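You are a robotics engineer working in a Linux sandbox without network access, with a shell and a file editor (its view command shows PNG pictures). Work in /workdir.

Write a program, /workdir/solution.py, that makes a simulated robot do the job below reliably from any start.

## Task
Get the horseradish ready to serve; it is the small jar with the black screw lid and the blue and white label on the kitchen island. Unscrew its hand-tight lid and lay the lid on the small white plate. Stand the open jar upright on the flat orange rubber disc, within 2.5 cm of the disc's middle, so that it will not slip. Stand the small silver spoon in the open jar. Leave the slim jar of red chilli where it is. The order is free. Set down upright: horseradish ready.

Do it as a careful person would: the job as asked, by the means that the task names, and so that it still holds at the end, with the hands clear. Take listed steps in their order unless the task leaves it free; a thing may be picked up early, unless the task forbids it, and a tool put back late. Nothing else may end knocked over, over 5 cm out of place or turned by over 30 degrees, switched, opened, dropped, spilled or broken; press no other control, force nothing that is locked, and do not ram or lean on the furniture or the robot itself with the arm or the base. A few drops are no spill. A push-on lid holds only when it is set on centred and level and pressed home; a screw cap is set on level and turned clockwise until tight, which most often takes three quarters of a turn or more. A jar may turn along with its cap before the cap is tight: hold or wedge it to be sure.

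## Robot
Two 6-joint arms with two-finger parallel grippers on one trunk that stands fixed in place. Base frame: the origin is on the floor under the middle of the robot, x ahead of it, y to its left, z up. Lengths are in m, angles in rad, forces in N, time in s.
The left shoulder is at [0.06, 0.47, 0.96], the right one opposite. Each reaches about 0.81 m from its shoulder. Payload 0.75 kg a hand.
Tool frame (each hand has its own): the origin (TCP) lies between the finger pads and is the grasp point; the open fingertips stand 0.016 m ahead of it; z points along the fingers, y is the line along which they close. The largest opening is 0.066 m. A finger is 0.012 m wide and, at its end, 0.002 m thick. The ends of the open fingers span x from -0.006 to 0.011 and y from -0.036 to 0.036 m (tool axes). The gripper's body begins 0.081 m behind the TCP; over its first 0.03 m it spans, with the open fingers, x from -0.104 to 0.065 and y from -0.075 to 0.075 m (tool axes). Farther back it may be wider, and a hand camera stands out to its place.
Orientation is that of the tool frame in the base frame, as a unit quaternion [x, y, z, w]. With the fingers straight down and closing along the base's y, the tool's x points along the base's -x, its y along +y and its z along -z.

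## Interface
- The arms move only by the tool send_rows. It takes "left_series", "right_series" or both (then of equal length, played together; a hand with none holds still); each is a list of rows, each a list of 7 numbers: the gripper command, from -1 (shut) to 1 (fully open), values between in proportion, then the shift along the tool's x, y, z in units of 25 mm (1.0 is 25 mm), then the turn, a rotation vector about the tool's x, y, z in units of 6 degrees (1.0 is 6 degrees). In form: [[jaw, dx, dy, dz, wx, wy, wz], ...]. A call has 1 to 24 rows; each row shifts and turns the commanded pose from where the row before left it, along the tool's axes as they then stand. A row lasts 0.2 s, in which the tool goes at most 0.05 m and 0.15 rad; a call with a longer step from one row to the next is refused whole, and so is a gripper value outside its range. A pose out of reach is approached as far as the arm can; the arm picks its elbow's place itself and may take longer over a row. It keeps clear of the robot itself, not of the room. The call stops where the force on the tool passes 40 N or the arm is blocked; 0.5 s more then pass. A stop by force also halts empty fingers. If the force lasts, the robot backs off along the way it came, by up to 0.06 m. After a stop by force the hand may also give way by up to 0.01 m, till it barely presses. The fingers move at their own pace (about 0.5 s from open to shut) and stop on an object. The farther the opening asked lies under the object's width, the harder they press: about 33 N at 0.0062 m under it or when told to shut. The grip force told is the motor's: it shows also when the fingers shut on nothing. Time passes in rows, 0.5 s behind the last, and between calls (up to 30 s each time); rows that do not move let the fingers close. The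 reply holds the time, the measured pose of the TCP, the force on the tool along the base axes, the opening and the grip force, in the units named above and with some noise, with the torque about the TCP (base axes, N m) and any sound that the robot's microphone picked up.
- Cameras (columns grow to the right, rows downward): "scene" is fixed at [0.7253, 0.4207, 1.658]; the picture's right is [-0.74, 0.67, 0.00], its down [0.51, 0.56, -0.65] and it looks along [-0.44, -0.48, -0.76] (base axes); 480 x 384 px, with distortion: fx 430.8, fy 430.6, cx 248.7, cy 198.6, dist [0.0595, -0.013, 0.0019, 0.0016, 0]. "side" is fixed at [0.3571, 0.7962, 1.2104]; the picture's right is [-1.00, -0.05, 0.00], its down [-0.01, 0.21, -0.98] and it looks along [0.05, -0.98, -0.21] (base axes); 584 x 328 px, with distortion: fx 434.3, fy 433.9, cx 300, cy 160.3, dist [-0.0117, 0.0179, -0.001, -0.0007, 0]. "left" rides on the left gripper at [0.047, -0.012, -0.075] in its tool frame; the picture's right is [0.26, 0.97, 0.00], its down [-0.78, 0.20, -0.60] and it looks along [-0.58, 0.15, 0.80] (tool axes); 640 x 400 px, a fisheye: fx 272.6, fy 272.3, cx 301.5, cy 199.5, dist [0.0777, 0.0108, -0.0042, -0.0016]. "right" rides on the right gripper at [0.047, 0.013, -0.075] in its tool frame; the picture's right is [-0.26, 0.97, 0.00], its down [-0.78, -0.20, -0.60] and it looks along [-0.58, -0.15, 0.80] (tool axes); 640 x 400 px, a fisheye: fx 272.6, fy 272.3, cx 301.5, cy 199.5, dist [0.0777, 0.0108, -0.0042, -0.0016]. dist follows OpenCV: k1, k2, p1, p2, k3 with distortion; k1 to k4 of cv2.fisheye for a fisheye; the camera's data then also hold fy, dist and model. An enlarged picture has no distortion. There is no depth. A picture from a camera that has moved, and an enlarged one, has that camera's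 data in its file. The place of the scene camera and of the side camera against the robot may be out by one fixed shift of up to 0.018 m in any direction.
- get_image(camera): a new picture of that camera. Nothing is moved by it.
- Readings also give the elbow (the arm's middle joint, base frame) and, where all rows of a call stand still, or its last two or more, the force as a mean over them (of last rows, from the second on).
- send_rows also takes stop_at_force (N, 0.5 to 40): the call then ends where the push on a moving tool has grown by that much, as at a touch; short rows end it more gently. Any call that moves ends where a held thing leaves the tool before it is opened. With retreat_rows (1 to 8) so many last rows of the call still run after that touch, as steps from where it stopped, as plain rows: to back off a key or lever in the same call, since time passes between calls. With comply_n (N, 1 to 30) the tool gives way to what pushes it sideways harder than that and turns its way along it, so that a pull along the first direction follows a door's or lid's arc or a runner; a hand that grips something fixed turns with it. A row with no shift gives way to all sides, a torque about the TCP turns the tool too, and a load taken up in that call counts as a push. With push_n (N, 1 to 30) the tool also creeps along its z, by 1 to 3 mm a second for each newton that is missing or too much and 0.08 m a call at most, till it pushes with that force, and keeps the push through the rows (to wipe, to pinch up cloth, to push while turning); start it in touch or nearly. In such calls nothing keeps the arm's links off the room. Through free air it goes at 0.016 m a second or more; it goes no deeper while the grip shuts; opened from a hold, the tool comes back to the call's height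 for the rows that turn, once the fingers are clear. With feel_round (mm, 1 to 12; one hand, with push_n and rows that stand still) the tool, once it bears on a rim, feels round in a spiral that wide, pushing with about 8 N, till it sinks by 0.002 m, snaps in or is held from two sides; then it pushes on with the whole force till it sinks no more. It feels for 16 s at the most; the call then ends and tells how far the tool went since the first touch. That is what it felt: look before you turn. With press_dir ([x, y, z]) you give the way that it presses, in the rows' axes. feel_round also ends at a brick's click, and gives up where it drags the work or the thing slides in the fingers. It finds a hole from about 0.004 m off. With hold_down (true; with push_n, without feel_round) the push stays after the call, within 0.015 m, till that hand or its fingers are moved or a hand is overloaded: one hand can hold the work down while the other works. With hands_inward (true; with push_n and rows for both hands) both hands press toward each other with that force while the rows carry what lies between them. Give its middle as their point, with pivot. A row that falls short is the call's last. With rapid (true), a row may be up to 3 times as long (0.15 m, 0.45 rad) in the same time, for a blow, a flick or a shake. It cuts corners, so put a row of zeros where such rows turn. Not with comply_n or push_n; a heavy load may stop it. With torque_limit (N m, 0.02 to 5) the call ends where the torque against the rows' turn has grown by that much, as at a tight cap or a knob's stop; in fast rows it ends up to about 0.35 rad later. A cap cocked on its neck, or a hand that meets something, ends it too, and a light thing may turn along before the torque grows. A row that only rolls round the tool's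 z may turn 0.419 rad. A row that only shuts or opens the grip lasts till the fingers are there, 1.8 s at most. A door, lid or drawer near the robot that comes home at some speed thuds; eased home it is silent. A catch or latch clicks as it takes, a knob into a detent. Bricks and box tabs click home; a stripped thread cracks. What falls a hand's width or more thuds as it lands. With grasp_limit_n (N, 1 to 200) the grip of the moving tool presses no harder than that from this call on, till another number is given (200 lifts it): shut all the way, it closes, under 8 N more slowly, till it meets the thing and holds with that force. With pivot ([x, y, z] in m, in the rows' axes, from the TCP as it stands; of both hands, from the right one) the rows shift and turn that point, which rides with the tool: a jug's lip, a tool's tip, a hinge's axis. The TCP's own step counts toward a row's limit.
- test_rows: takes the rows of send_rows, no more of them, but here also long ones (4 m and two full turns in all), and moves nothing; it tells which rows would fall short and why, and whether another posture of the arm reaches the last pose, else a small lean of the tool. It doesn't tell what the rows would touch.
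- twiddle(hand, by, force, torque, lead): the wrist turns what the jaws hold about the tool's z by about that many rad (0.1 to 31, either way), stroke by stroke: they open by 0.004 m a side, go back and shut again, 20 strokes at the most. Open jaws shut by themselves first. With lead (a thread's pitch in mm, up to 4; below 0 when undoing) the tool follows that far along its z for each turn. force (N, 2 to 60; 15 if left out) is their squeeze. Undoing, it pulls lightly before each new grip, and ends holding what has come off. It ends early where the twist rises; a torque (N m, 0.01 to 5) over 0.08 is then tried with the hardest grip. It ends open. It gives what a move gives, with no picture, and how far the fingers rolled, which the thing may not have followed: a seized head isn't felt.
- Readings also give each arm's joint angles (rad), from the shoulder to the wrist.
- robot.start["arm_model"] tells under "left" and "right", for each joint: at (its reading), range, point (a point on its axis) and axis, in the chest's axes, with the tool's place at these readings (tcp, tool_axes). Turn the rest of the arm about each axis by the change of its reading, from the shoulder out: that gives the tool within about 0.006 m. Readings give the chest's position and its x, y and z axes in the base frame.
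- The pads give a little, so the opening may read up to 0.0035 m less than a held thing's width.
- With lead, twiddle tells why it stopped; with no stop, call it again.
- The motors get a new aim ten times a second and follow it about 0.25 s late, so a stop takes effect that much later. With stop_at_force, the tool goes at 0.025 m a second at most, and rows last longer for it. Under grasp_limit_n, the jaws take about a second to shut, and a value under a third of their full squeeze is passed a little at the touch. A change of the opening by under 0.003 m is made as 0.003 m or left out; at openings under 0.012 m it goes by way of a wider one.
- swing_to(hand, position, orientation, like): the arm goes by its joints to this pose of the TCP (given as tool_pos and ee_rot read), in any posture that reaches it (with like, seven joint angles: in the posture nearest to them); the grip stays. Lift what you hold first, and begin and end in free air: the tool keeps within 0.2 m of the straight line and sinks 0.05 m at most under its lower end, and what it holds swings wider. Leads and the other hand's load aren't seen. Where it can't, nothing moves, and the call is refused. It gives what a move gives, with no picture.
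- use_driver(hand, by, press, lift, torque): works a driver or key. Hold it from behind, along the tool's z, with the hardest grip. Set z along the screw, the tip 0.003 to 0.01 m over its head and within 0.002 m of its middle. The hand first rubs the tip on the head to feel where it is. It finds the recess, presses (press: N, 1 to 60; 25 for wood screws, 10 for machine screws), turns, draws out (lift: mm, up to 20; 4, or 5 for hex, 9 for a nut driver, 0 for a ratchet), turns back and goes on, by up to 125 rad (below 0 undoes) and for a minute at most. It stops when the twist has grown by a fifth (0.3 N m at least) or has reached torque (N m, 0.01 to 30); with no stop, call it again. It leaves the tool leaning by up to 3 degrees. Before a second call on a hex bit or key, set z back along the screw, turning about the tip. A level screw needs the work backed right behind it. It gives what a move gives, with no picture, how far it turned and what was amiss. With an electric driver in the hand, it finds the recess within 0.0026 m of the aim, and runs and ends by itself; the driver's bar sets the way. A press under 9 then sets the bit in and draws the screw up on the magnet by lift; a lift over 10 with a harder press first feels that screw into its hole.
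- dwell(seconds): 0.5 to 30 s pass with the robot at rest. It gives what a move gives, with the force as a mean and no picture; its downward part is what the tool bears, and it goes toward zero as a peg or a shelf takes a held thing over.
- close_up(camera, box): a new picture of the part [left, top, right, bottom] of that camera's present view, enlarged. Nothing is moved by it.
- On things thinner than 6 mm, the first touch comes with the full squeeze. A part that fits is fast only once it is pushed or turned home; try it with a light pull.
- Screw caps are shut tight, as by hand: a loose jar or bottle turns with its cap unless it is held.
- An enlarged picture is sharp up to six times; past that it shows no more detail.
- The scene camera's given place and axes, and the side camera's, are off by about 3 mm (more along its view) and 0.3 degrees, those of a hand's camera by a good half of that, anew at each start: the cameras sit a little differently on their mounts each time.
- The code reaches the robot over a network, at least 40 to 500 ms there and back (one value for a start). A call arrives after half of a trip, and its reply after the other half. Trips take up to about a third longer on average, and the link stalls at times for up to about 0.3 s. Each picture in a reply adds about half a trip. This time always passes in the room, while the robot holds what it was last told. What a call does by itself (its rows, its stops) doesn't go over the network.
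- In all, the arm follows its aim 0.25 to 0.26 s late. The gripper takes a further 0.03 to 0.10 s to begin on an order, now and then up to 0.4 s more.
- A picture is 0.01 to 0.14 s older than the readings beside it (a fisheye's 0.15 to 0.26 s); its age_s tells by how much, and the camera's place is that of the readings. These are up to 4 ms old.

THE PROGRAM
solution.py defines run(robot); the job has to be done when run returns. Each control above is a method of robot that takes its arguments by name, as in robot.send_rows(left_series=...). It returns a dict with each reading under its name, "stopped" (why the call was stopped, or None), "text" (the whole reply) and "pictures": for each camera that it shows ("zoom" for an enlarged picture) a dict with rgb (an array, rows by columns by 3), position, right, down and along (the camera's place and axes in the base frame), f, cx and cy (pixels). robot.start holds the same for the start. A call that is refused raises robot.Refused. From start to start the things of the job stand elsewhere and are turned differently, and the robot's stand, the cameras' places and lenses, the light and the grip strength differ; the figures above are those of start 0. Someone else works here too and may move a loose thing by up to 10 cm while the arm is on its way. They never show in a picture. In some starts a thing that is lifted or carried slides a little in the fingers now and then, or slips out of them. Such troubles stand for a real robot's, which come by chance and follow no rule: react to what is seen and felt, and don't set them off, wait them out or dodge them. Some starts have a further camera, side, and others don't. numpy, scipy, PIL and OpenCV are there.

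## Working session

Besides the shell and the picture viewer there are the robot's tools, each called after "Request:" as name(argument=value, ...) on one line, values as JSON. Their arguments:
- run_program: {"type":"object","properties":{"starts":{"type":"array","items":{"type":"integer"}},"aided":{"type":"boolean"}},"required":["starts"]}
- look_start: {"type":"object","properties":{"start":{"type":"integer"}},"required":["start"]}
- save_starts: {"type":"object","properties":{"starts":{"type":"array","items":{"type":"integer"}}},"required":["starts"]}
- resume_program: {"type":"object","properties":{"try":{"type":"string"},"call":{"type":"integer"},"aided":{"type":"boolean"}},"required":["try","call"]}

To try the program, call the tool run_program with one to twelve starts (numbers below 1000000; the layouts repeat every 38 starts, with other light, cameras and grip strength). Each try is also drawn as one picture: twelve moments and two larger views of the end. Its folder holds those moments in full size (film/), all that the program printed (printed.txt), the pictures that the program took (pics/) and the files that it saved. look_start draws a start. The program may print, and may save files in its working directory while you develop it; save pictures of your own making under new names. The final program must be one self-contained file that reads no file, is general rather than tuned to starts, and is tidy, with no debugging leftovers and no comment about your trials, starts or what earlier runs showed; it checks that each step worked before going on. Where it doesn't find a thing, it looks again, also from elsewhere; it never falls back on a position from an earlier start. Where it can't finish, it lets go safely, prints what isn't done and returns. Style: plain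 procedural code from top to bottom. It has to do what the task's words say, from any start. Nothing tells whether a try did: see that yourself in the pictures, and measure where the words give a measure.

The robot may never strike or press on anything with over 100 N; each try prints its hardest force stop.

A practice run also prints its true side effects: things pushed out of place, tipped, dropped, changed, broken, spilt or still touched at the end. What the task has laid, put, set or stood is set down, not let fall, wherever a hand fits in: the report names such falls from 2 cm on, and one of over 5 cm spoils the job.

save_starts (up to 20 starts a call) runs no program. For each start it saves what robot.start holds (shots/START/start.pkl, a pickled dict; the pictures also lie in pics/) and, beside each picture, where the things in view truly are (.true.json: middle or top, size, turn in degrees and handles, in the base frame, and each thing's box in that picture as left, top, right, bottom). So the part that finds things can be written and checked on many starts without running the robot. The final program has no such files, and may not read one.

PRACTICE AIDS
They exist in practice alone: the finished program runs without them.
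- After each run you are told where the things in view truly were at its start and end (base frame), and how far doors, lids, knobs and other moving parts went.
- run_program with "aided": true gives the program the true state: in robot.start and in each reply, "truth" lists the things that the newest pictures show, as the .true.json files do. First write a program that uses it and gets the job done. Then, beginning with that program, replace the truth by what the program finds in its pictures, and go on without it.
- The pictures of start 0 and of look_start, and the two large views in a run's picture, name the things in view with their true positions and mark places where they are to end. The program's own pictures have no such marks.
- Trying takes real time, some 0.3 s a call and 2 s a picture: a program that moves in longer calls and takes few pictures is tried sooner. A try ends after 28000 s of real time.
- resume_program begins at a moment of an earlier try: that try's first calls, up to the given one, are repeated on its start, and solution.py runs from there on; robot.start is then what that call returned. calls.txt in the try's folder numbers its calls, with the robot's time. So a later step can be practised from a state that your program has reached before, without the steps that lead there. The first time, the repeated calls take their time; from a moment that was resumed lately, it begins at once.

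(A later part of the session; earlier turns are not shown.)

```bash
cd /workdir; ls; ls dev src runs; wc -l src/*; cat src/a_head.py src/b_vision.py
```

```text
dev
pics
runs
shots
solution.py
src
start0
dev:
a.txt
b.txt
b1.py
b2.py
base.py
bias_007_0.pkl
bias_007_14.pkl
bias_007_5.pkl
bias_007_9.pkl
build.sh
c2.py
c3.py
clean.py
coll.py
d1.pkl
d1.py
e1.py
f1.py
g1.py
g2.py
h0.txt
h1.py
h1.txt
hook.py
lay.py
m1.png
m2.png
mont.py
o1.png
o1.txt
o2.png
o2.txt
ov.py
ov2.py
p1.py
plot.py
r2.py
r_0.txt
r_14.txt
r_5.txt
r_9.txt
replay_007_0.pkl
replay_007_14.pkl
replay_007_5.pkl
replay_007_9.pkl
rp.py
s1.py
s2.py
s3.py
src_v1
src_v2
t1.py
t2.py
t3.py
t4.py
t5.py
t6.py
v1.py
v1_0.pkl
v1_1.pkl
v2.py
v3.py
vis.py

runs:
003_start0
004_start0
004_start1
004_start9
005_start0
005_start9
006_start0
007_start0
007_start14
007_start5
007_start9

src:
a_head.py
b_vision.py
c_filter.py
d_motion.py
e_task.py
  130 src/a_head.py
  280 src/b_vision.py
  196 src/c_filter.py
  167 src/d_motion.py
  485 src/e_task.py
 1258 total
"""Get the horseradish ready: lid on the plate, open jar on the disc, spoon in the jar.

The left hand holds the jar from the side while the right hand unscrews the lid and
lays it on the plate. The left hand then stands the jar on the disc and the spoon in it.

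Things are found by fitting their outlines to the pictures. One filter keeps the poses
of the things together with the error of each hand's readings, so that every picture
also tells where the hand truly is. Poses are 4 x 4 matrices; lengths are in m.
"""
import cv2
import numpy as np
from scipy.ndimage import gaussian_filter1d, map_coordinates
from scipy.spatial.transform import Rotation

DEG = np.pi / 180
UP = np.array([0.0, 0.0, 1.0])
HANDS = ("left", "right")
GOAL = {"lid": "plate", "jar": "disc", "spoon": "jar"}
TABLE = 0.9                                  # height of the worktop
WORK_AREA = ((0.35, 0.88), (-0.58, 0.58))    # x and y range in which things are sought
FULL_OPENING = 0.066
SURE, LIKELY = 0.66, 0.48                    # share of an outline that has to lie on edges
# The openings that tell that a hand has the thing between its fingers.
GRIP_WIDTH = {"jar": (0.052, 0.063), "lid": (0.045, 0.054), "spoon": (0.003, 0.016)}
# Poses of the left hand to look from, as x, y, z, heading and pitch (degrees); the right's are mirrored.
VIEWPOINTS = ((0.40, 0.23, 1.12, -50, 62), (0.36, 0.30, 1.16, -5, 75), (0.46, 0.12, 1.14, -10, 70),
              (0.36, 0.12, 1.14, -70, 75))

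# Round things as rings of (radius, height over the thing's foot).
LID = ((0.0255, 0.0), (0.0249, 0.010), (0.0246, 0.012), (0.0226, 0.013))
LID_SEAT = 0.076
JAR_BODY = ((0.0270, 0.0005), (0.0295, 0.003), (0.030, 0.006), (0.030, 0.057))
JAR_MOUTH = ((0.0225, 0.085),)
BLUE_BAND = (0.0075, 0.0275)
DISC = ((0.046, 0.0), (0.046, 0.003))
PLATE = ((0.095, 0.0215),)
TOP = {"plate": 0.005, "disc": 0.003}        # height at which these bear a thing
CHILLI = ((0.0215, 0.001), (0.0235, 0.005), (0.0235, 0.052), (0.0205, 0.084))
# Half of the spoon's outline as (along, across, height), the bowl toward +x.
SPOON = [(0.0455 + 0.022 * np.cos(a), 0.014 * np.sin(a), 0.0055) for a in np.linspace(0, 2.92, 14)]
SPOON += [(-0.042, 0.0048, 0.003), (-0.0625, 0.0058, 0.003), (-0.0675, 0.0035, 0.003)]
# How things stand out in a plan view: the cue, the blob's radius and height, the blur of its edge,
# the cue's least value inside it and its full contrast to the surroundings.
BLOBS = {"plate": ("white", 0.095, 0.021, 0.014, 1.0, 0.5), "disc": ("orange", 0.046, 0.003, 0.012, 0.8, 0.5),
         "lid": ("dark", 0.025, 0.007, 0.011, -1.6, 0.6), "chilli": ("orange", 0.028, 0.025, 0.018, 0.9, 0.6),
         "open jar": ("silver", 0.036, 0.035, 0.02, 0.2, 0.7), "spoon": ("silver", 0.0, 0.004, 0.0, 0.3, 0.4)}
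# Two convex pieces that cover a fully open finger (mm, tool axes).
FINGER = (((-5, 32, 16), (10, 32, 16), (10, 37, 16), (19, 35, -20), (19, 56, -20), (-30, 37, -40), (-30, 61, -40)),
          ((19, 36, -20), (19, 58, -20), (29, 37, -33), (29, 62, -33), (26, 38, -60), (26, 62, -60),
           (-30, 37, -40), (-30, 61, -40), (-22, 38, -78), (20, 62, -78), (20, 38, -78)))
# Points on the rest of the gripper, with its camera mounts and wrist (mm, tool axes, one side).
GRIPPER = ((29, 38, -35), (29, 61, -35), (-29, 61, -42), (21, 75, -80), (-21, 75, -80), (21, 75, -104), (21, 40, -80),
           (57, 25, -77), (66, 25, -88), (66, 0, -88), (-60, 23, -90), (-102, 23, -99), (-102, 0, -99),
           (-113, 23, -123), (34, 28, -150), (-34, 28, -150), (34, 28, -200), (-34, 28, -200))
FINGERTIPS = ((-4, 36, 14), (8, 36, 14), (2, 0, 14), (16, 46, -10))

# Radius and height of the space that each thing takes up.
BULK = {"plate": (0.095, 0.022), "disc": (0.046, 0.003), "jar": (0.030, 0.089), "lid": (0.026, 0.013),
        "spoon": (0.068, 0.006), "chilli": (0.024, 0.085)}
# What the filter estimates: the errors of each tool's pose and joint readings, of the scene camera's
# place and of the outline being fitted, and the poses of the things. Each takes six numbers.
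BODIES = HANDS + ("left joints", "right joints", "scene", "outline") + tuple(BULK)
SLOT = {name: slice(6 * i, 6 * i + 6) for i, name in enumerate(BODIES)}


# ---------------------------------------------------------------- geometry

def turn(vector):
    return Rotation.from_rotvec(vector).as_matrix()


def turn_between(a, b):
    """The rotation vector, in the base axes, that takes pose a's axes to pose b's."""
    return Rotation.from_matrix(b[:3, :3] @ a[:3, :3].T).as_rotvec()


def difference(a, b):
    """The shift and the turn that take pose a to pose b."""
    return np.r_[b[:3, 3] - a[:3, 3], turn_between(a, b)]


def frame(position, axes=np.eye(3)):
    pose = np.eye(4)
    pose[:3, :3], pose[:3, 3] = axes, position
    return pose


def nudged(pose, change):
    """The pose shifted by change[:3] and turned about its own origin by change[3:]."""
    return frame(pose[:3, 3] + change[:3], turn(change[3:]) @ pose[:3, :3])


def shifted(pose, shift):
    return frame(pose[:3, 3] + shift, pose[:3, :3])


def placed(pose, points):
    return np.asarray(points) @ pose[:3, :3].T + pose[:3, 3]


def level(heading):
    return np.array([np.cos(heading), np.sin(heading), 0.0])


def heading_of(vector):
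    return np.arctan2(vector[1], vector[0])


def pointing(heading, pitch, roll=0.0):
    """Tool axes with the fingers along a heading, pitched down, closing on a level line."""
    z = level(heading) * np.cos(pitch) - UP * np.sin(pitch)
    y = level(heading + np.pi / 2)
    return np.column_stack([np.cross(y, z), y, z]) @ turn(UP * roll)


def leaning(axis, towards=UP):
    """The least turn that takes a unit axis onto another."""
    normal = np.cross(axis, towards)
    return turn(normal / np.sinc(np.arccos(np.clip(axis @ towards, -0.999, 1)) / np.pi))


def both_sides(points):
    return np.vstack([points, np.array(points) * [1, -1, 1]]) / 1000


def ring(radius, height, count=120):
    angles = np.arange(count) * 2 * np.pi / count
    return np.stack([radius * np.cos(angles), radius * np.sin(angles), np.full(count, height)], 1)


# ---------------------------------------------------------------- pictures

def pixels(view, points):
    """Where points, given in the camera's frame, lie in its picture."""
    x, y, z = np.moveaxis(points, -1, 0)
    k = view.get("dist")
    if view.get("model") == "fisheye":
        off_axis = np.hypot(x, y) + 1e-12
        angle = np.arctan2(off_axis, z)
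        a2 = np.minimum(angle, 1.5) ** 2
        scale = angle * (1 + a2 * (k[0] + a2 * (k[1] + a2 * (k[2] + a2 * k[3])))) / off_axis
        a, b = x * scale, y * scale
    else:
        a, b = x / np.maximum(z, 1e-3), y / np.maximum(z, 1e-3)
        if k is not None:
            r2 = np.minimum(a * a + b * b, 2.0)
            scale = 1 + r2 * (k[0] + r2 * (k[1] + r2 * k[4]))
            a, b = (a * scale + 2 * k[2] * a * b + k[3] * (r2 + 2 * a * a),
                    b * scale + 2 * k[3] * a * b + k[2] * (r2 + 2 * b * b))
    return np.stack([view["cx"] + view["f"] * a, view["cy"] + view.get("fy", view["f"]) * b], -1)


def sample(image, spots, order=1):
    """The image's values at pixel spots; 0 outside it for order 0."""
    mode = "nearest" if order else "constant"
    return map_coordinates(image, [spots[..., 1], spots[..., 0]], order=order, mode=mode)


def make_view(s, camera, picture):
    """A picture with its camera's pose, its usable pixels and the cues that mark each thing."""
    view = dict(picture, camera=camera)
    pose = frame(picture["position"], np.column_stack([picture[k] for k in ("right", "down", "along")]))
    view["mount"] = np.linalg.inv(reading(s, camera) if camera in HANDS else frame(picture["position"])) @ pose
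    height, width = picture["rgb"].shape[:2]
    hidden = np.zeros((height, width), np.uint8)
    if camera in HANDS:
        columns, rows = np.meshgrid(np.arange(width), np.arange(height))
        hidden[np.hypot(columns - view["cx"], rows - view["cy"]) > 1.2 * view["f"]] = 1
        tool = np.linalg.inv(view["mount"])
        inward = np.array([0, (FULL_OPENING - opening(s, camera)) / 2, 0])
        for side in (1, -1):
            for piece in FINGER:
                corners = (np.array(piece) / 1000 - inward) * [1, side, 1]
                wire = np.vstack([np.linspace(a, b, 6) for a in corners for b in corners])
                spots = np.clip(pixels(view, placed(tool, wire)), -3000, 3000).astype(np.int32)
                cv2.fillConvexPoly(hidden, cv2.convexHull(spots), 1)
        hidden = cv2.dilate(hidden, np.ones((9, 9), np.uint8))
    view["usable"] = hidden == 0
    rgb = cv2.GaussianBlur(picture["rgb"].astype(np.float32), (0, 0), 0.7)
    red, green, blue = cv2.split(rgb)
    view["cue"] = {
        "dark": -np.sqrt(np.minimum(rgb.mean(2), 150) + 10) / 6,
        "blue": np.maximum(blue - red, -15) / 70,
        "orange": 4 * (red - green) / (red + green + 20),
        "white": blue / 100,
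        "silver": (blue - 0.65 * red) / 55,
        "glass": np.sqrt(rgb + 10) / 6,
    }
    return view


def contour(view, pose, points, count, hull):
    """Evenly spread points of a closed outline and their outward normals in the picture."""
    spots = pixels(view, placed(pose, points))
    if hull:
        points = points[cv2.convexHull(spots.astype(np.float32), returnPoints=False)[:, 0]]
    points = np.vstack([points, points[:1]])
    spots = pixels(view, placed(pose, points))
    run_length = np.r_[0, np.cumsum(np.linalg.norm(np.diff(spots, axis=0), axis=1))]
    marks = np.linspace(0, run_length[-1], count, endpoint=False)

    def at(offset):
        return np.stack([np.interp((marks + offset) % run_length[-1], run_length, c) for c in points.T], 1)

    along = pixels(view, placed(pose, at(1.5))) - pixels(view, placed(pose, at(-1.5)))
    normals = along[:, ::-1] * [1, -1] / (np.linalg.norm(along, axis=1)[:, None] + 1e-9)
    return at(0), normals * np.sign(cv2.contourArea(spots.astype(np.float32), True))


def outline(view, shape, pose):
    """A shape's outline as seen at a pose in the camera's frame: parts of (cue, points, normals)."""
    eye = np.linalg.inv(pose)[:3, 3]

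    def part(cue, points, count, hull=False, keep=lambda height: height < 1):
        points, normals = contour(view, pose, points, count, hull)
        return cue, points[keep(points[:, 2])], normals[keep(points[:, 2])]

    def round_part(cue, rings, count, **options):
        return part(cue, np.vstack([ring(*size) for size in rings]), count, len(rings) > 1, **options)

    if shape == "plate":
        return [round_part("white", PLATE, 80)]
    if shape == "disc":
        return [round_part("orange", DISC, 50)]
    if shape == "chilli":
        return [round_part("glass", CHILLI, 50, keep=lambda height: np.abs(height - 0.062) > 0.008)]
    if shape == "lid":
        return [round_part("dark", LID, 60, keep=lambda height: (height > 0.002) | (eye[2] > 0.004))]
    if shape == "spoon":
        half = np.array(SPOON)
        return [part("silver", np.vstack([half, half[:0:-1] * [1, -1, 1]]), 70)]
    near_side = 0.03 * np.array([level(heading_of(eye) + angle) for angle in np.linspace(-1, 1, 30)])
    band = np.vstack([near_side + UP * BLUE_BAND[0], near_side[::-1] + UP * BLUE_BAND[1]])
    if shape == "jar":
        cue, points, normals = outline(view, "lid", pose @ frame(UP * LID_SEAT))[0]
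        top = cue, points + UP * LID_SEAT, normals
    else:
        top = round_part("glass", JAR_MOUTH, 40)
    return [round_part("glass", JAR_BODY, 70, keep=lambda height: height < 0.055),
            part("blue", band, 50, keep=lambda height: np.abs(height - np.mean(BLUE_BAND)) > 0.0098), top]


def edges(view, cue, spots, normals, reach):
    """The strongest edge near each spot along its normal; which were found; which could be seen."""
    steps = np.arange(-reach - 2, reach + 2.01, 0.5)
    lines = spots[:, None] + normals[:, None] * steps[None, :, None]
    sideways = normals[:, None, ::-1] * [1, -1]
    slopes = [gaussian_filter1d(sum(sample(layer, lines + k * sideways) for k in (-1, 0, 1)) / 3, 1.5, 1, order=1)
              for layer in cv2.split(view["cue"][cue])]
    strength = 2 * (np.sqrt(np.mean(np.square(slopes), 0)) if cue == "glass" else -slopes[0])
    usable = sample(view["usable"], lines, 0)
    best = (strength * usable * np.exp(-0.5 * (steps / reach) ** 2))[:, 4:-4].argmax(1) + 4
    index = np.arange(len(spots))
    before, peak, after = (strength[index, best + k] for k in (-1, 0, 1))
    offset = steps[best] + 0.25 * np.clip((after - before) / np.maximum(2 * peak - before - after, 1e-6), -1, 1)
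    found = usable[index, best - 3] & usable[index, best + 3] & (peak >= np.maximum(before, after))
    return spots + normals * offset[:, None], peak * found, sample(view["usable"], spots, 0)


def solve(misses, information, start, softness):
    """Robust least squares under a Gaussian prior about zero; gives the change and its information."""
    change = start.copy()
    for _ in range(5):
        miss = misses(change)
        slope = np.stack([(misses(change + 1e-5 * unit) - miss) / 1e-5 for unit in np.eye(len(change))], 1)
        weighted = slope.T / (1 + (miss / softness) ** 2)
        gained = weighted @ slope
        change -= np.linalg.solve(gained + information, weighted @ miss + information @ change)
    return change, gained


def rough_poses(view, shape, guess, cov):
    """The few poses, within the guess's uncertainty, at which the outline lies best on edges."""
    parts = outline(view, shape, guess)
    points = np.vstack([part[1] for part in parts])

    def middle(change):
        return pixels(view, placed(nudged(guess, change), points)).mean(0)

    centre = middle(np.zeros(6))
    slope = np.stack([middle(1e-4 * unit) - centre for unit in np.eye(6)], 1) / 1e-4
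    slack = np.clip(3 * np.sqrt(np.diag(slope @ cov @ slope.T)), 4, 70)
    step = int(np.ceil(slack.max() / 16))
    offsets = np.stack(np.meshgrid(*(np.arange(-n, n + 1) * step for n in slack.astype(int) // step)), -1).reshape(-1, 2)
    blur = max(1.0, 0.8 * step)
    gradients = [[(cv2.Sobel(layer, -1, 1, 0) * view["usable"], cv2.Sobel(layer, -1, 0, 1) * view["usable"])
                  for layer in cv2.split(cv2.GaussianBlur(view["cue"][cue], (0, 0), blur))] for cue, _, _ in parts]
    draws = np.random.default_rng(0).standard_normal((60, 6)) * np.linspace(0, 1.6, 60)[:, None]
    ranked = []
    for draw in draws:
        change = np.linalg.cholesky(cov) @ draw
        for _ in range(2):
            change[:3] -= np.linalg.pinv(slope[:, :3]) @ (middle(change) - centre)
        score = -0.1 * ((offsets / slack) ** 2).sum(1) - 0.002 * draw @ draw
        for (cue, own, normals), layers in zip(parts, gradients):
            spots = np.round(pixels(view, placed(nudged(guess, change), own))).astype(int) + offsets[:, None]
            columns, rows = np.moveaxis(np.clip(spots, 0, np.array(view["usable"].shape[::-1]) - 1), -1, 0)
            slopes = [across[rows, columns] * normals[:, 0] + down[rows, columns] * normals[:, 1] for across, down in layers]
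            strength = np.mean(np.abs(slopes), 0) if cue == "glass" else -slopes[0]
            score += np.tanh(1.2 * blur * strength).sum(1) / len(points)
        change[:3] += np.linalg.pinv(slope[:, :3]) @ offsets[score.argmax()]
        ranked.append((score.max(), change))
    return [nudged(guess, change) for _, change in sorted(ranked, key=lambda item: -item[0])[:3]], 3 + step


def refine(view, shape, guess, information, widest):
    """Draw an outline onto the nearest edges; the quality of each part is its share that lies on clear ones."""
    change = np.zeros(6)
    tolerance = 0.7 + 0.0005 * view["f"] / np.linalg.norm(guess[:3, 3])
    for reach in (max(widest, 4 * tolerance), 3 * tolerance, 2 * tolerance, 2 * tolerance):
        pose = nudged(guess, change)
        parts = []
        for index, (cue, points, normals) in enumerate(outline(view, shape, pose)):
            spots, strength, seen = edges(view, cue, pixels(view, placed(pose, points)), normals, int(reach) + 1)
            found = strength > 0.03
            parts.append((points[found], spots[found], normals[found], strength[found], np.full(found.sum(), index), seen))
        points, spots, normals, strength, owner, seen = (np.concatenate(column) for column in zip(*parts))
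        if len(points) < 12:
            return None

        def misses(trial):
            return np.sum((pixels(view, placed(nudged(guess, trial), points)) - spots) * normals, 1) / tolerance

        change, _ = solve(misses, information, change, reach / tolerance / 3)
    support = (np.abs(misses(change)) < 1) * np.minimum(strength / 0.08, 1)
    shares = np.bincount(owner, support, len(parts)) / [max(part[-1].sum(), 10) for part in parts]
    good = shares[owner] > 0.25
    return {"points": points[good], "spots": spots[good], "normals": normals[good] / tolerance, "shares": shares, "pose": nudged(guess, change),
            "quality": shares.sum() / min(len(parts), 2) * (seen.mean() > 0.4)}


def in_sight(view, shape, pose):
    """Whether enough of a shape would show at a pose in the camera's frame, and not edge on."""
    eye = np.linalg.inv(pose)[:3, 3]
    steepness = (abs(eye[2]) if shape == "spoon" else eye[2]) / np.linalg.norm(eye)
    if pose[2, 3] < 0.01 or (shape in ("plate", "lid", "spoon") and steepness < 0.3):
        return False
    points = np.vstack([part[1] for part in outline(view, shape, pose)])
    return sample(view["usable"], pixels(view, placed(pose, points)), 0).mean() > 0.4


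def trace(view, shape, guess, cov, needed):
    """Fit a shape to the picture near a guessed pose in the camera's frame; None if it is not there."""
    poses, widest = rough_poses(view, shape, guess, cov)
    fits = [refine(view, shape, pose, np.linalg.inv(cov), widest) for pose in poses]
    fit = max(fits, key=lambda fit: fit["quality"] if fit else 0)
    return fit if believable(shape, fit, needed) else None


def believable(shape, fit, needed):
    return fit is not None and fit["quality"] > needed


def handle_contrast(view, jar):
    """How clearly a thin bar sticks out of the mouth of a jar, whose pose is in the camera's frame."""
    best = 0.0
    for heading in np.arange(72) * 5 * DEG:
        for lean in np.array([8, 14, 20, 26]) * DEG:
            rises = np.linspace(0.006, 0.036, 12)[:, None]
            line = level(heading) * (0.018 + np.tan(lean) * rises) + UP * (JAR_MOUTH[0][1] + rises)
            spots = pixels(view, placed(jar, line))
            along = spots[-1] - spots[0]
            if np.linalg.norm(along) < 12 or not sample(view["usable"], spots, 0).all():
                continue
            aside = along[::-1] * [1, -1] / np.linalg.norm(along) * 0.008 * view["f"] / np.linalg.norm(jar[:3, 3])
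            left, middle, right = (sample(view["cue"]["silver"], spots + k * aside) for k in (-1, 0, 1))
            best = max(best, np.percentile(middle - np.maximum(left, right), 25))
    return best


def candidates(view, shape, camera_pose, foot, near):
    """Likely poses of a shape with its foot at a given height, from a plan view; near a place, if one is given."""
    cue, radius, height, gap, least, full = BLOBS[shape]
    if shape == "spoon":
        middle = np.array([(x, 0, 0) for x in np.linspace(-0.055, 0.015, 6)])
        bowl = np.array([level(a) for a in np.linspace(-2.2, 2.2, 8)])
        inner = np.vstack([middle, middle, bowl * [0.013, 0.007, 0] + [0.0455, 0, 0]])
        outer = np.vstack([middle + [0, 0.012, 0], middle - [0, 0.012, 0], bowl * [0.032, 0.021, 0] + [0.0455, 0, 0]])
        headings = np.arange(60) * 6 * DEG
    else:
        inner = np.vstack([ring(radius - gap, 0, 16), ring(0.3 * radius, 0, 16)])
        outer = np.vstack([ring(radius + gap, 0, 16)] * 2)
        headings = [0.0]
    cell, border = 0.0025, 48
    xs, ys = (np.arange(low - border * cell, high + border * cell, cell) for low, high in WORK_AREA)
    plan = np.stack(np.broadcast_arrays(xs[:, None], ys[None], foot + height), -1)
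    spots = pixels(view, placed(np.linalg.inv(camera_pose), plan))
    values = np.where(sample(view["usable"], spots, 0), sample(view["cue"][cue], spots), np.float32(np.nan))

    def moved_plan(point):
        i, j = np.round(point[:2] / cell).astype(int) + border
        return values[i:i + len(xs) - 2 * border, j:j + len(ys) - 2 * border]

    scores = []
    for heading in headings:
        axes = turn(UP * heading)
        inside, outside = (np.array([moved_plan(axes @ point) for point in points]) for points in (inner, outer))
        contrast = np.clip((inside - outside) / full, -1, np.where(inside > least, 1, 0))
        scores.append(np.nansum(contrast, 0) / np.maximum(np.isfinite(contrast).sum(0), 0.75 * len(inner)))
    which, score = np.argmax(scores, 0), cv2.GaussianBlur(np.max(scores, 0).astype(np.float32), (0, 0), 0.7)
    if near is not None:
        score *= np.linalg.norm(plan[border:-border, border:-border, :2] - near[:2], axis=2) < 0.13
    found = []
    while len(found) < 3 and score.max() > 0.4:
        i, j = np.unravel_index(score.argmax(), score.shape)
        found.append(frame([xs[i + border], ys[j + border], foot], turn(UP * headings[which[i, j]])))
        cv2.circle(score, (int(j), int(i)), int(max(radius, 0.035) / cell), 0, -1)
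    return found
```

```bash
cd /workdir; cat src/c_filter.py
```

```text
# ---------------------------------------------------------------- what is where

def reading(s, hand):
    """The tool's pose as the motors tell it."""
    return frame(s["reply"][hand + "_tool_pos"], Rotation.from_quat(s["reply"][hand + "_ee_rot"]).as_matrix())


def opening(s, hand):
    return s["reply"][hand + "_opening"]


def note(s, reply):
    """Keep the robot's newest readings."""
    s["reply"] = reply
    s["joints"] = {hand: inverse(s["arm"][hand], reading(s, hand), np.delete(reply[hand + "_joint angles"], 2))
                   for hand in HANDS}


def true_joints(s, hand, poses=None):
    return s["joints"][hand] + (poses or s["pose"])[hand + " joints"]


def where(s, name, poses=None):
    """The true pose of a hand or a thing in the base frame."""
    poses = poses or s["pose"]
    if name in HANDS:
        return forward(s["arm"][name], true_joints(s, name, poses)) @ poses[name]
    holder = s["holder"].get(name)
    return where(s, holder, poses) @ poses[name] if holder else poses[name]


def known(s, name):
    return name in s["pose"] and (not s["holder"][name] or known(s, s["holder"][name]))


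def carrier(s, name):
    """The hand that holds a thing, if any."""
    holder = s["holder"].get(name)
    return holder if holder is None or holder in HANDS else carrier(s, holder)


def capped(s):
    return s["holder"].get("lid") == "jar"


def spot(s, name):
    return where(s, name)[:3, 3]


def camera_pose(s, view, poses=None):
    camera = view["camera"]
    if camera in HANDS:
        return where(s, camera, poses) @ view["mount"]
    return shifted((poses or s["pose"])[camera] @ view["mount"], view["position"])


def changed(s, change):
    """All estimates with a change of the filter's numbers applied."""
    poses = dict(s["pose"])
    for name, pose in s["pose"].items():
        if change[SLOT[name]].any():
            poses[name] = pose + change[SLOT[name]] if pose.ndim == 1 else nudged(pose, change[SLOT[name]])
    return poses


def slope_of(s, pose_from):
    """How a pose that follows from the estimates goes with each of the filter's numbers."""
    pose = pose_from(s["pose"])
    return np.stack([difference(pose, pose_from(changed(s, 1e-4 * unit))) for unit in np.eye(len(s["cov"]))], 1) / 1e-4


def doubt(s, name, spread):
    """Widen the uncertainty of a pose by so much along and about each axis."""
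    s["cov"][SLOT[name], SLOT[name]] += np.diag(np.square(spread))


def assume(s, name, pose, spread, holder=None):
    """Start afresh with a pose, in the base frame or in that of what holds the thing."""
    s["pose"][name], s["holder"][name] = pose, holder
    s["cov"][SLOT[name], :] = s["cov"][:, SLOT[name]] = 0
    doubt(s, name, spread)


def forget(s, name):
    del s["pose"][name], s["holder"][name]


def derive(s, name, pose_from, spread, holder):
    """Give a thing a pose that follows from the estimates, and with it their errors."""
    slope = np.eye(len(s["cov"]))
    slope[SLOT[name]] = slope_of(s, pose_from)
    s["pose"][name], s["holder"][name], s["cov"] = pose_from(s["pose"]), holder, slope @ s["cov"] @ slope.T
    doubt(s, name, spread)


def loosely(shift, degrees):
    return np.repeat([shift, degrees * DEG], 3)


def resting(name, spread):
    """The uncertainty of a thing that lies level somewhere within spread."""
    return [spread, spread, 0.003 if name == "lid" else 0.0004, 0.003, 0.003, 8 * spread if name == "spoon" else 0.001]


def take(s, hand, name):
    """Note that a hand has shut on a thing."""
    derive(s, name, lambda poses: np.linalg.inv(where(s, hand, poses)) @ where(s, name, poses), loosely(0.002, 2), hand)


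def leave(s, name, floor):
    """Note that a thing now stands free at a given height."""
    def standing(poses):
        pose = where(s, name, poses)
        return frame([pose[0, 3], pose[1, 3], floor], turn(UP * heading_of(pose[:3, 0])))

    derive(s, name, standing, resting(name, 0.003), None)


def shape_of(s, name):
    return "open jar" if name == "jar" and not capped(s) else name


def seen_at(s, view, name, poses):
    """The pose of a thing's outline in the camera's frame."""
    return np.linalg.inv(camera_pose(s, view, poses)) @ where(s, name, poses) @ poses["outline"]


def learn(s, view, name, fit):
    """Correct all estimates by the edges that a thing's outline was fitted to."""
    def misses(trial):
        spots = pixels(view, placed(seen_at(s, view, name, changed(s, trial)), fit["points"]))
        return np.sum((spots - fit["spots"]) * fit["normals"], 1) / 1.5

    information = np.linalg.inv(s["cov"])
    change, _ = solve(misses, information, np.zeros(len(information)), 20.0)
    change, gained = solve(misses, information, change, 0.6)
    s["pose"], s["cov"] = changed(s, change), np.linalg.inv(information + gained)
    assume(s, "outline", np.eye(4), loosely(0.0006, 0.4))


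def follow(s, view, name, needed):
    """Fit a thing near where it is expected; tells whether it was there."""
    if name == "spoon" and s["holder"][name] == "jar":
        return handle_contrast(view, seen_at(s, view, "jar", s["pose"])) > 0.25
    shape, guess = shape_of(s, name), seen_at(s, view, name, s["pose"])
    if not in_sight(view, shape, guess):
        return False
    slope = slope_of(s, lambda poses: seen_at(s, view, name, poses))
    fit = trace(view, shape, guess, slope @ s["cov"] @ slope.T, needed)
    if fit is not None:
        learn(s, view, name, fit)
    return fit is not None


def seek(s, view, name):
    """Search for a thing, within a hand's breadth of where it was or else everywhere, and start afresh with it."""
    if name == "lid" and not known(s, name) and known(s, "jar"):
        assume(s, name, frame(UP * LID_SEAT), loosely(0.002, 2), "jar")
        if follow(s, view, name, SURE):
            return True
        forget(s, name)
    mark, rise = ("lid", LID_SEAT) if name == "jar" and capped(s) else (name, 0.0)
    shape, camera = shape_of(s, mark), camera_pose(s, view)
    slope = slope_of(s, lambda poses: camera_pose(s, view, poses))
    wobble = np.sqrt(np.diag(slope @ s["cov"] @ slope.T)[3:].max()) + DEG
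    blur = 0.012 if shape in ("chilli", "open jar") else 0.005
    for pose in candidates(view, shape, camera, TABLE + rise, spot(s, name) if known(s, name) else None):
        guess = np.linalg.inv(camera) @ pose
        cov = np.eye(6) * wobble ** 2
        cov[:3, :3] = camera[:3, :3].T @ np.diag([blur, blur, 0.003 + 0.1 * wobble]) ** 2 @ camera[:3, :3]
        steep = (camera[2, 3] - pose[2, 3]) > 0.3 * np.linalg.norm(guess[:3, 3])
        needed = 0.4 if shape == "chilli" else (SURE + LIKELY) / 2
        fit = trace(view, shape, guess, cov, needed) if steep and in_sight(view, shape, guess) else None
        if fit is not None:
            assume(s, name, shifted(pose, -UP * rise), resting(name, 0.05))
            learn(s, view, mark, fit)
            return True
    return False


def look(s, camera, *wanted):
    """Take a picture and update all that it shows, searching for the wanted things; gives those that it shows."""
    note(s, s["robot"].get_image(camera=camera))
    view = make_view(s, camera, s["reply"]["pictures"][camera])
    for hand in HANDS:
        travelled = min(np.abs(s["joints"][hand] - s["posture"][hand]).max(), 1.0)
        doubt(s, hand, loosely(0.0002 + 0.002 * travelled, 0.05 + 0.5 * travelled))
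    s["posture"] = s["joints"]
    shown = set()
    for needed in (SURE, LIKELY):
        shown |= {name for name in BULK if name not in shown and known(s, name) and follow(s, view, name, needed)}
    if capped(s) and "lid" in shown:
        shown.add("jar")
    return shown | {name for name in wanted if name not in shown and not carrier(s, name) and seek(s, view, name)}
```

```bash
cd /workdir; cat src/d_motion.py
```

```text
# ---------------------------------------------------------------- the arms

def arm_of(start, hand):
    """Link lengths and joint ranges from the robot's own model."""
    model = start["arm_model"][hand]
    shoulder, elbow, wrist = (np.array(model["point"][k]) for k in (1, 3, 5))
    upper, lower = np.linalg.norm(elbow - shoulder), np.linalg.norm(wrist - elbow)
    return {
        "side": 1 if hand == "left" else -1, "shoulder": shoulder + start["chest position"],
        "upper": upper, "lower": lower, "hand": np.linalg.norm(model["tcp"] - wrist),
        "crank": model["at"][3] - np.arccos((elbow - shoulder) @ (wrist - elbow) / (upper * lower)),
        "range": np.delete(model["range"], 2, 0),
        # How far a joint's aim must lead it against friction, going down and going up.
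        "lead": np.array([[-3, 3], [-38, 0], [-14, 2], [-3, 3], [-6, 2], [-3, 3]]) / 1000,
    }


def forward(arm, joints):
    heading, rise, bend = -arm["side"] * joints[0], np.pi / 2 - arm["crank"] - joints[1], joints[2] - arm["crank"]
    forearm = pointing(heading, bend - rise)
    axes = forearm @ Rotation.from_euler("ZYZ", joints[3:] * [-arm["side"], 1, -arm["side"]]).as_matrix()
    return frame(arm["shoulder"] + arm["upper"] * pointing(heading, -rise)[:, 2] + arm["lower"] * forearm[:, 2]
                 + arm["hand"] * axes[:, 2], axes)


def inverse(arm, pose, near=None):
    """Joint angles for a pose, nearest to given ones; an arm that falls short comes out straight."""
    wrist = pose[:3, 3] - arm["hand"] * pose[:3, 2] - arm["shoulder"]
    upper, lower = arm["upper"], arm["lower"]
    bend = np.arccos(np.clip((wrist @ wrist - upper ** 2 - lower ** 2) / (2 * upper * lower), -1, 1))
    rise = np.arctan2(wrist[2], np.hypot(*wrist[:2])) + np.arctan2(lower * np.sin(bend), upper + lower * np.cos(bend))
    rest = pointing(heading_of(wrist), bend - rise).T @ pose[:3, :3]
    angles = np.array([-arm["side"] * np.arctan2(rest[1, 2], rest[0, 2]), np.arccos(np.clip(rest[2, 2], -1, 1)),
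                       -arm["side"] * np.arctan2(rest[2, 1], -rest[2, 0])])
    if near is not None:
        options = [near[3:] + (option - near[3:] + np.pi) % (2 * np.pi) - np.pi
                   for option in (angles, angles * [1, -1, 1] + [np.pi, 0, np.pi])]
        angles = min(options, key=lambda option: np.abs(option - near[3:]).sum())
    return np.r_[-arm["side"] * heading_of(wrist), np.pi / 2 - arm["crank"] - rise, bend + arm["crank"], angles]


def room(arm, joints):
    """How far (rad) the joints are from their ends and from a stretched elbow."""
    return min((joints - arm["range"][:, 0]).min(), (arm["range"][:, 1] - joints).min(), joints[2] - arm["crank"] - 0.2)


def ease(s, hand, poses):
    """The least room that the joints have at any of these true poses, a straight wrist counting as none."""
    arm, unbiased = s["arm"][hand], np.linalg.inv(s["pose"][hand])
    postures = [inverse(arm, pose @ unbiased) for pose in poses]
    return min(min(room(arm, joints), joints[4] - 0.1) for joints in postures)


def send(s, hand, aims):
    """Play commanded poses as rows; tells whether they all ran."""
    rows = []
    for aim in aims:
        last = s["aim"][hand]
        change = np.r_[aim[:3, 3] - last[:3, 3], turn_between(last, aim)]
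        count = int(max(np.linalg.norm(change[:3]) / 0.045, np.linalg.norm(change[3:]) / 0.14)) + 1
        for k in range(count):
            axes = nudged(last, change * k / count)[:3, :3]
            rows.append([s["jaw"][hand], *(axes.T @ change[:3] / count / 0.025), *(axes.T @ change[3:] / count / (6 * DEG))])
        s["aim"][hand] = aim
    for first in range(0, len(rows), 24):
        note(s, s["robot"].send_rows(**{hand + "_series": np.array(rows[first:first + 24]).tolist()}))
        if s["reply"]["stopped"] or "as far as the arm can" in s["reply"]["text"]:
            s["aim"][hand] = forward(s["arm"][hand], s["joints"][hand] + s["arm"][hand]["lead"].mean(1))
            return False
    return True


def move(s, hand, *goals, step=0.015, touching=False):
    """Go straight through true poses; tells whether the move ran to its end.

    Each joint's aim leads it by its friction and ends midway between the two leads, so that
    the arm does not creep on. A move that touches nothing also learns these leads.
    """
    arm, joints = s["arm"][hand], true_joints(s, hand)
    pose, lead = forward(arm, joints), arm["lead"].mean(1)
    origin, anchor, way, aims = joints, joints, np.full(6, -1), []
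    for goal in goals:
        goal = goal @ np.linalg.inv(s["pose"][hand])
        change = difference(pose, goal)
        count = int(max(np.linalg.norm(change[:3]) / step, np.linalg.norm(change[3:]) / (6 * step))) + 1
        for k in range(1, count + 1):
            ahead = inverse(arm, nudged(pose, change * k / count), joints)
            moving = np.abs(ahead - anchor) > 0.0008
            way, anchor = np.where(moving, ahead > anchor, way), np.where(moving, ahead, anchor)
            lead = np.where(moving, arm["lead"][np.arange(6), way], lead)
            if not aims:
                aims.append(joints + lead)
            aims.append(ahead + lead)
            joints = ahead
        pose = goal
    aims += [aims[-1], aims[-1], joints + arm["lead"].mean(1)]
    floor = arm["range"][:, 0] + [0, 0, arm["crank"] + 0.05, 0, 0, 0] + 0.01
    aims = np.clip(np.array(aims) - s["pose"][hand + " joints"], floor, arm["range"][:, 1] - 0.01)
    if not send(s, hand, [forward(arm, aim) for aim in aims]):
        return False
    if not touching and room(arm, joints) > 0:
        short = np.clip(joints - true_joints(s, hand), -0.012, 0.012) * (way >= 0)
        far = np.abs(joints - origin)[:, None] > 0.1
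        arm["lead"] += short[:, None] * np.where(way[:, None] == [0, 1], 0.7, 0.4 * far)
    return True


def settle(s, hand, goal, within=0.001, step=0.015):
    """Move to a true pose in free air and correct what friction leaves."""
    for attempt in range(6):
        now = where(s, hand)
        if np.linalg.norm(turn_between(now, goal)) < 0.8 * DEG:
            if np.linalg.norm(now[:3, 3] - goal[:3, 3]) < within:
                break
            if attempt:
                goal = frame(goal[:3, 3], now[:3, :3])
        if not move(s, hand, goal, step=step):
            return False
    return True


def load_points(s, hand):
    """Points on what a hand carries, in its own frame."""
    points = [np.zeros((0, 3))]
    for name, (radius, _) in BULK.items():
        if s["holder"].get(name) == hand:
            own = np.linspace([-radius, 0, 0], [radius, 0, 0], 7) if name == "spoon" else ring(radius, 0, 12)
            points.append(placed(s["pose"][name], own))
    return np.vstack(points)


def height_over(s, hand, points, margin, *ignored):
    """How high the lowest of some points is over the table and the things that come within margin sideways."""
    heights = points[:, 2] - TABLE
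    for name, (radius, height) in BULK.items():
        if known(s, name) and carrier(s, name) != hand and name not in ignored:
            offsets = points - spot(s, name)
            near = np.hypot(offsets[:, 0], offsets[:, 1]) < radius + margin
            heights = np.where(near, np.minimum(heights, offsets[:, 2] - height), heights)
    return heights.min()


def merit(s, hand, poses, *touched):
    """How well a hand can take up these poses: 1 with ease, below 0 not at all."""
    points = np.vstack([placed(pose, both_sides(GRIPPER)) for pose in poses])
    return min(ease(s, hand, poses) / 0.25, (height_over(s, hand, points, 0.012, *touched) - 0.002) / 0.008, 1.0)


def travel(s, hand, goal, margin=0.035, step=0.03):
    """Go by the joints to a true pose, keeping the gripper and its load a margin over all else on the way."""
    arm, bias = s["arm"][hand], s["pose"][hand]
    first, last = true_joints(s, hand), inverse(arm, goal @ np.linalg.inv(bias))
    stride = max(np.abs(last - first).max() / 6, np.linalg.norm(goal[:3, 3] - spot(s, hand)))
    poses = [forward(arm, joints) @ bias for joints in np.linspace(first, last, int(stride / (0.7 * step)) + 2)]
    points = np.vstack([both_sides(GRIPPER), both_sides(FINGERTIPS), load_points(s, hand)])
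    rises = np.array([margin - height_over(s, hand, placed(pose, points), margin + 0.01) for pose in poses])
    places = np.array([pose[:2, 3] for pose in poses])
    rises = (rises - np.linalg.norm(places - places[:, None], axis=2)).max(1).clip(0)
    return move(s, hand, *[shifted(pose, UP * rise) for pose, rise in zip(poses, rises)], goal, step=step)


def set_jaws(s, hand, width):
    s["jaw"][hand] = float(np.clip(2 * width / FULL_OPENING - 1, -1, 1))
    send(s, hand, [s["aim"][hand]])
    return opening(s, hand)
```

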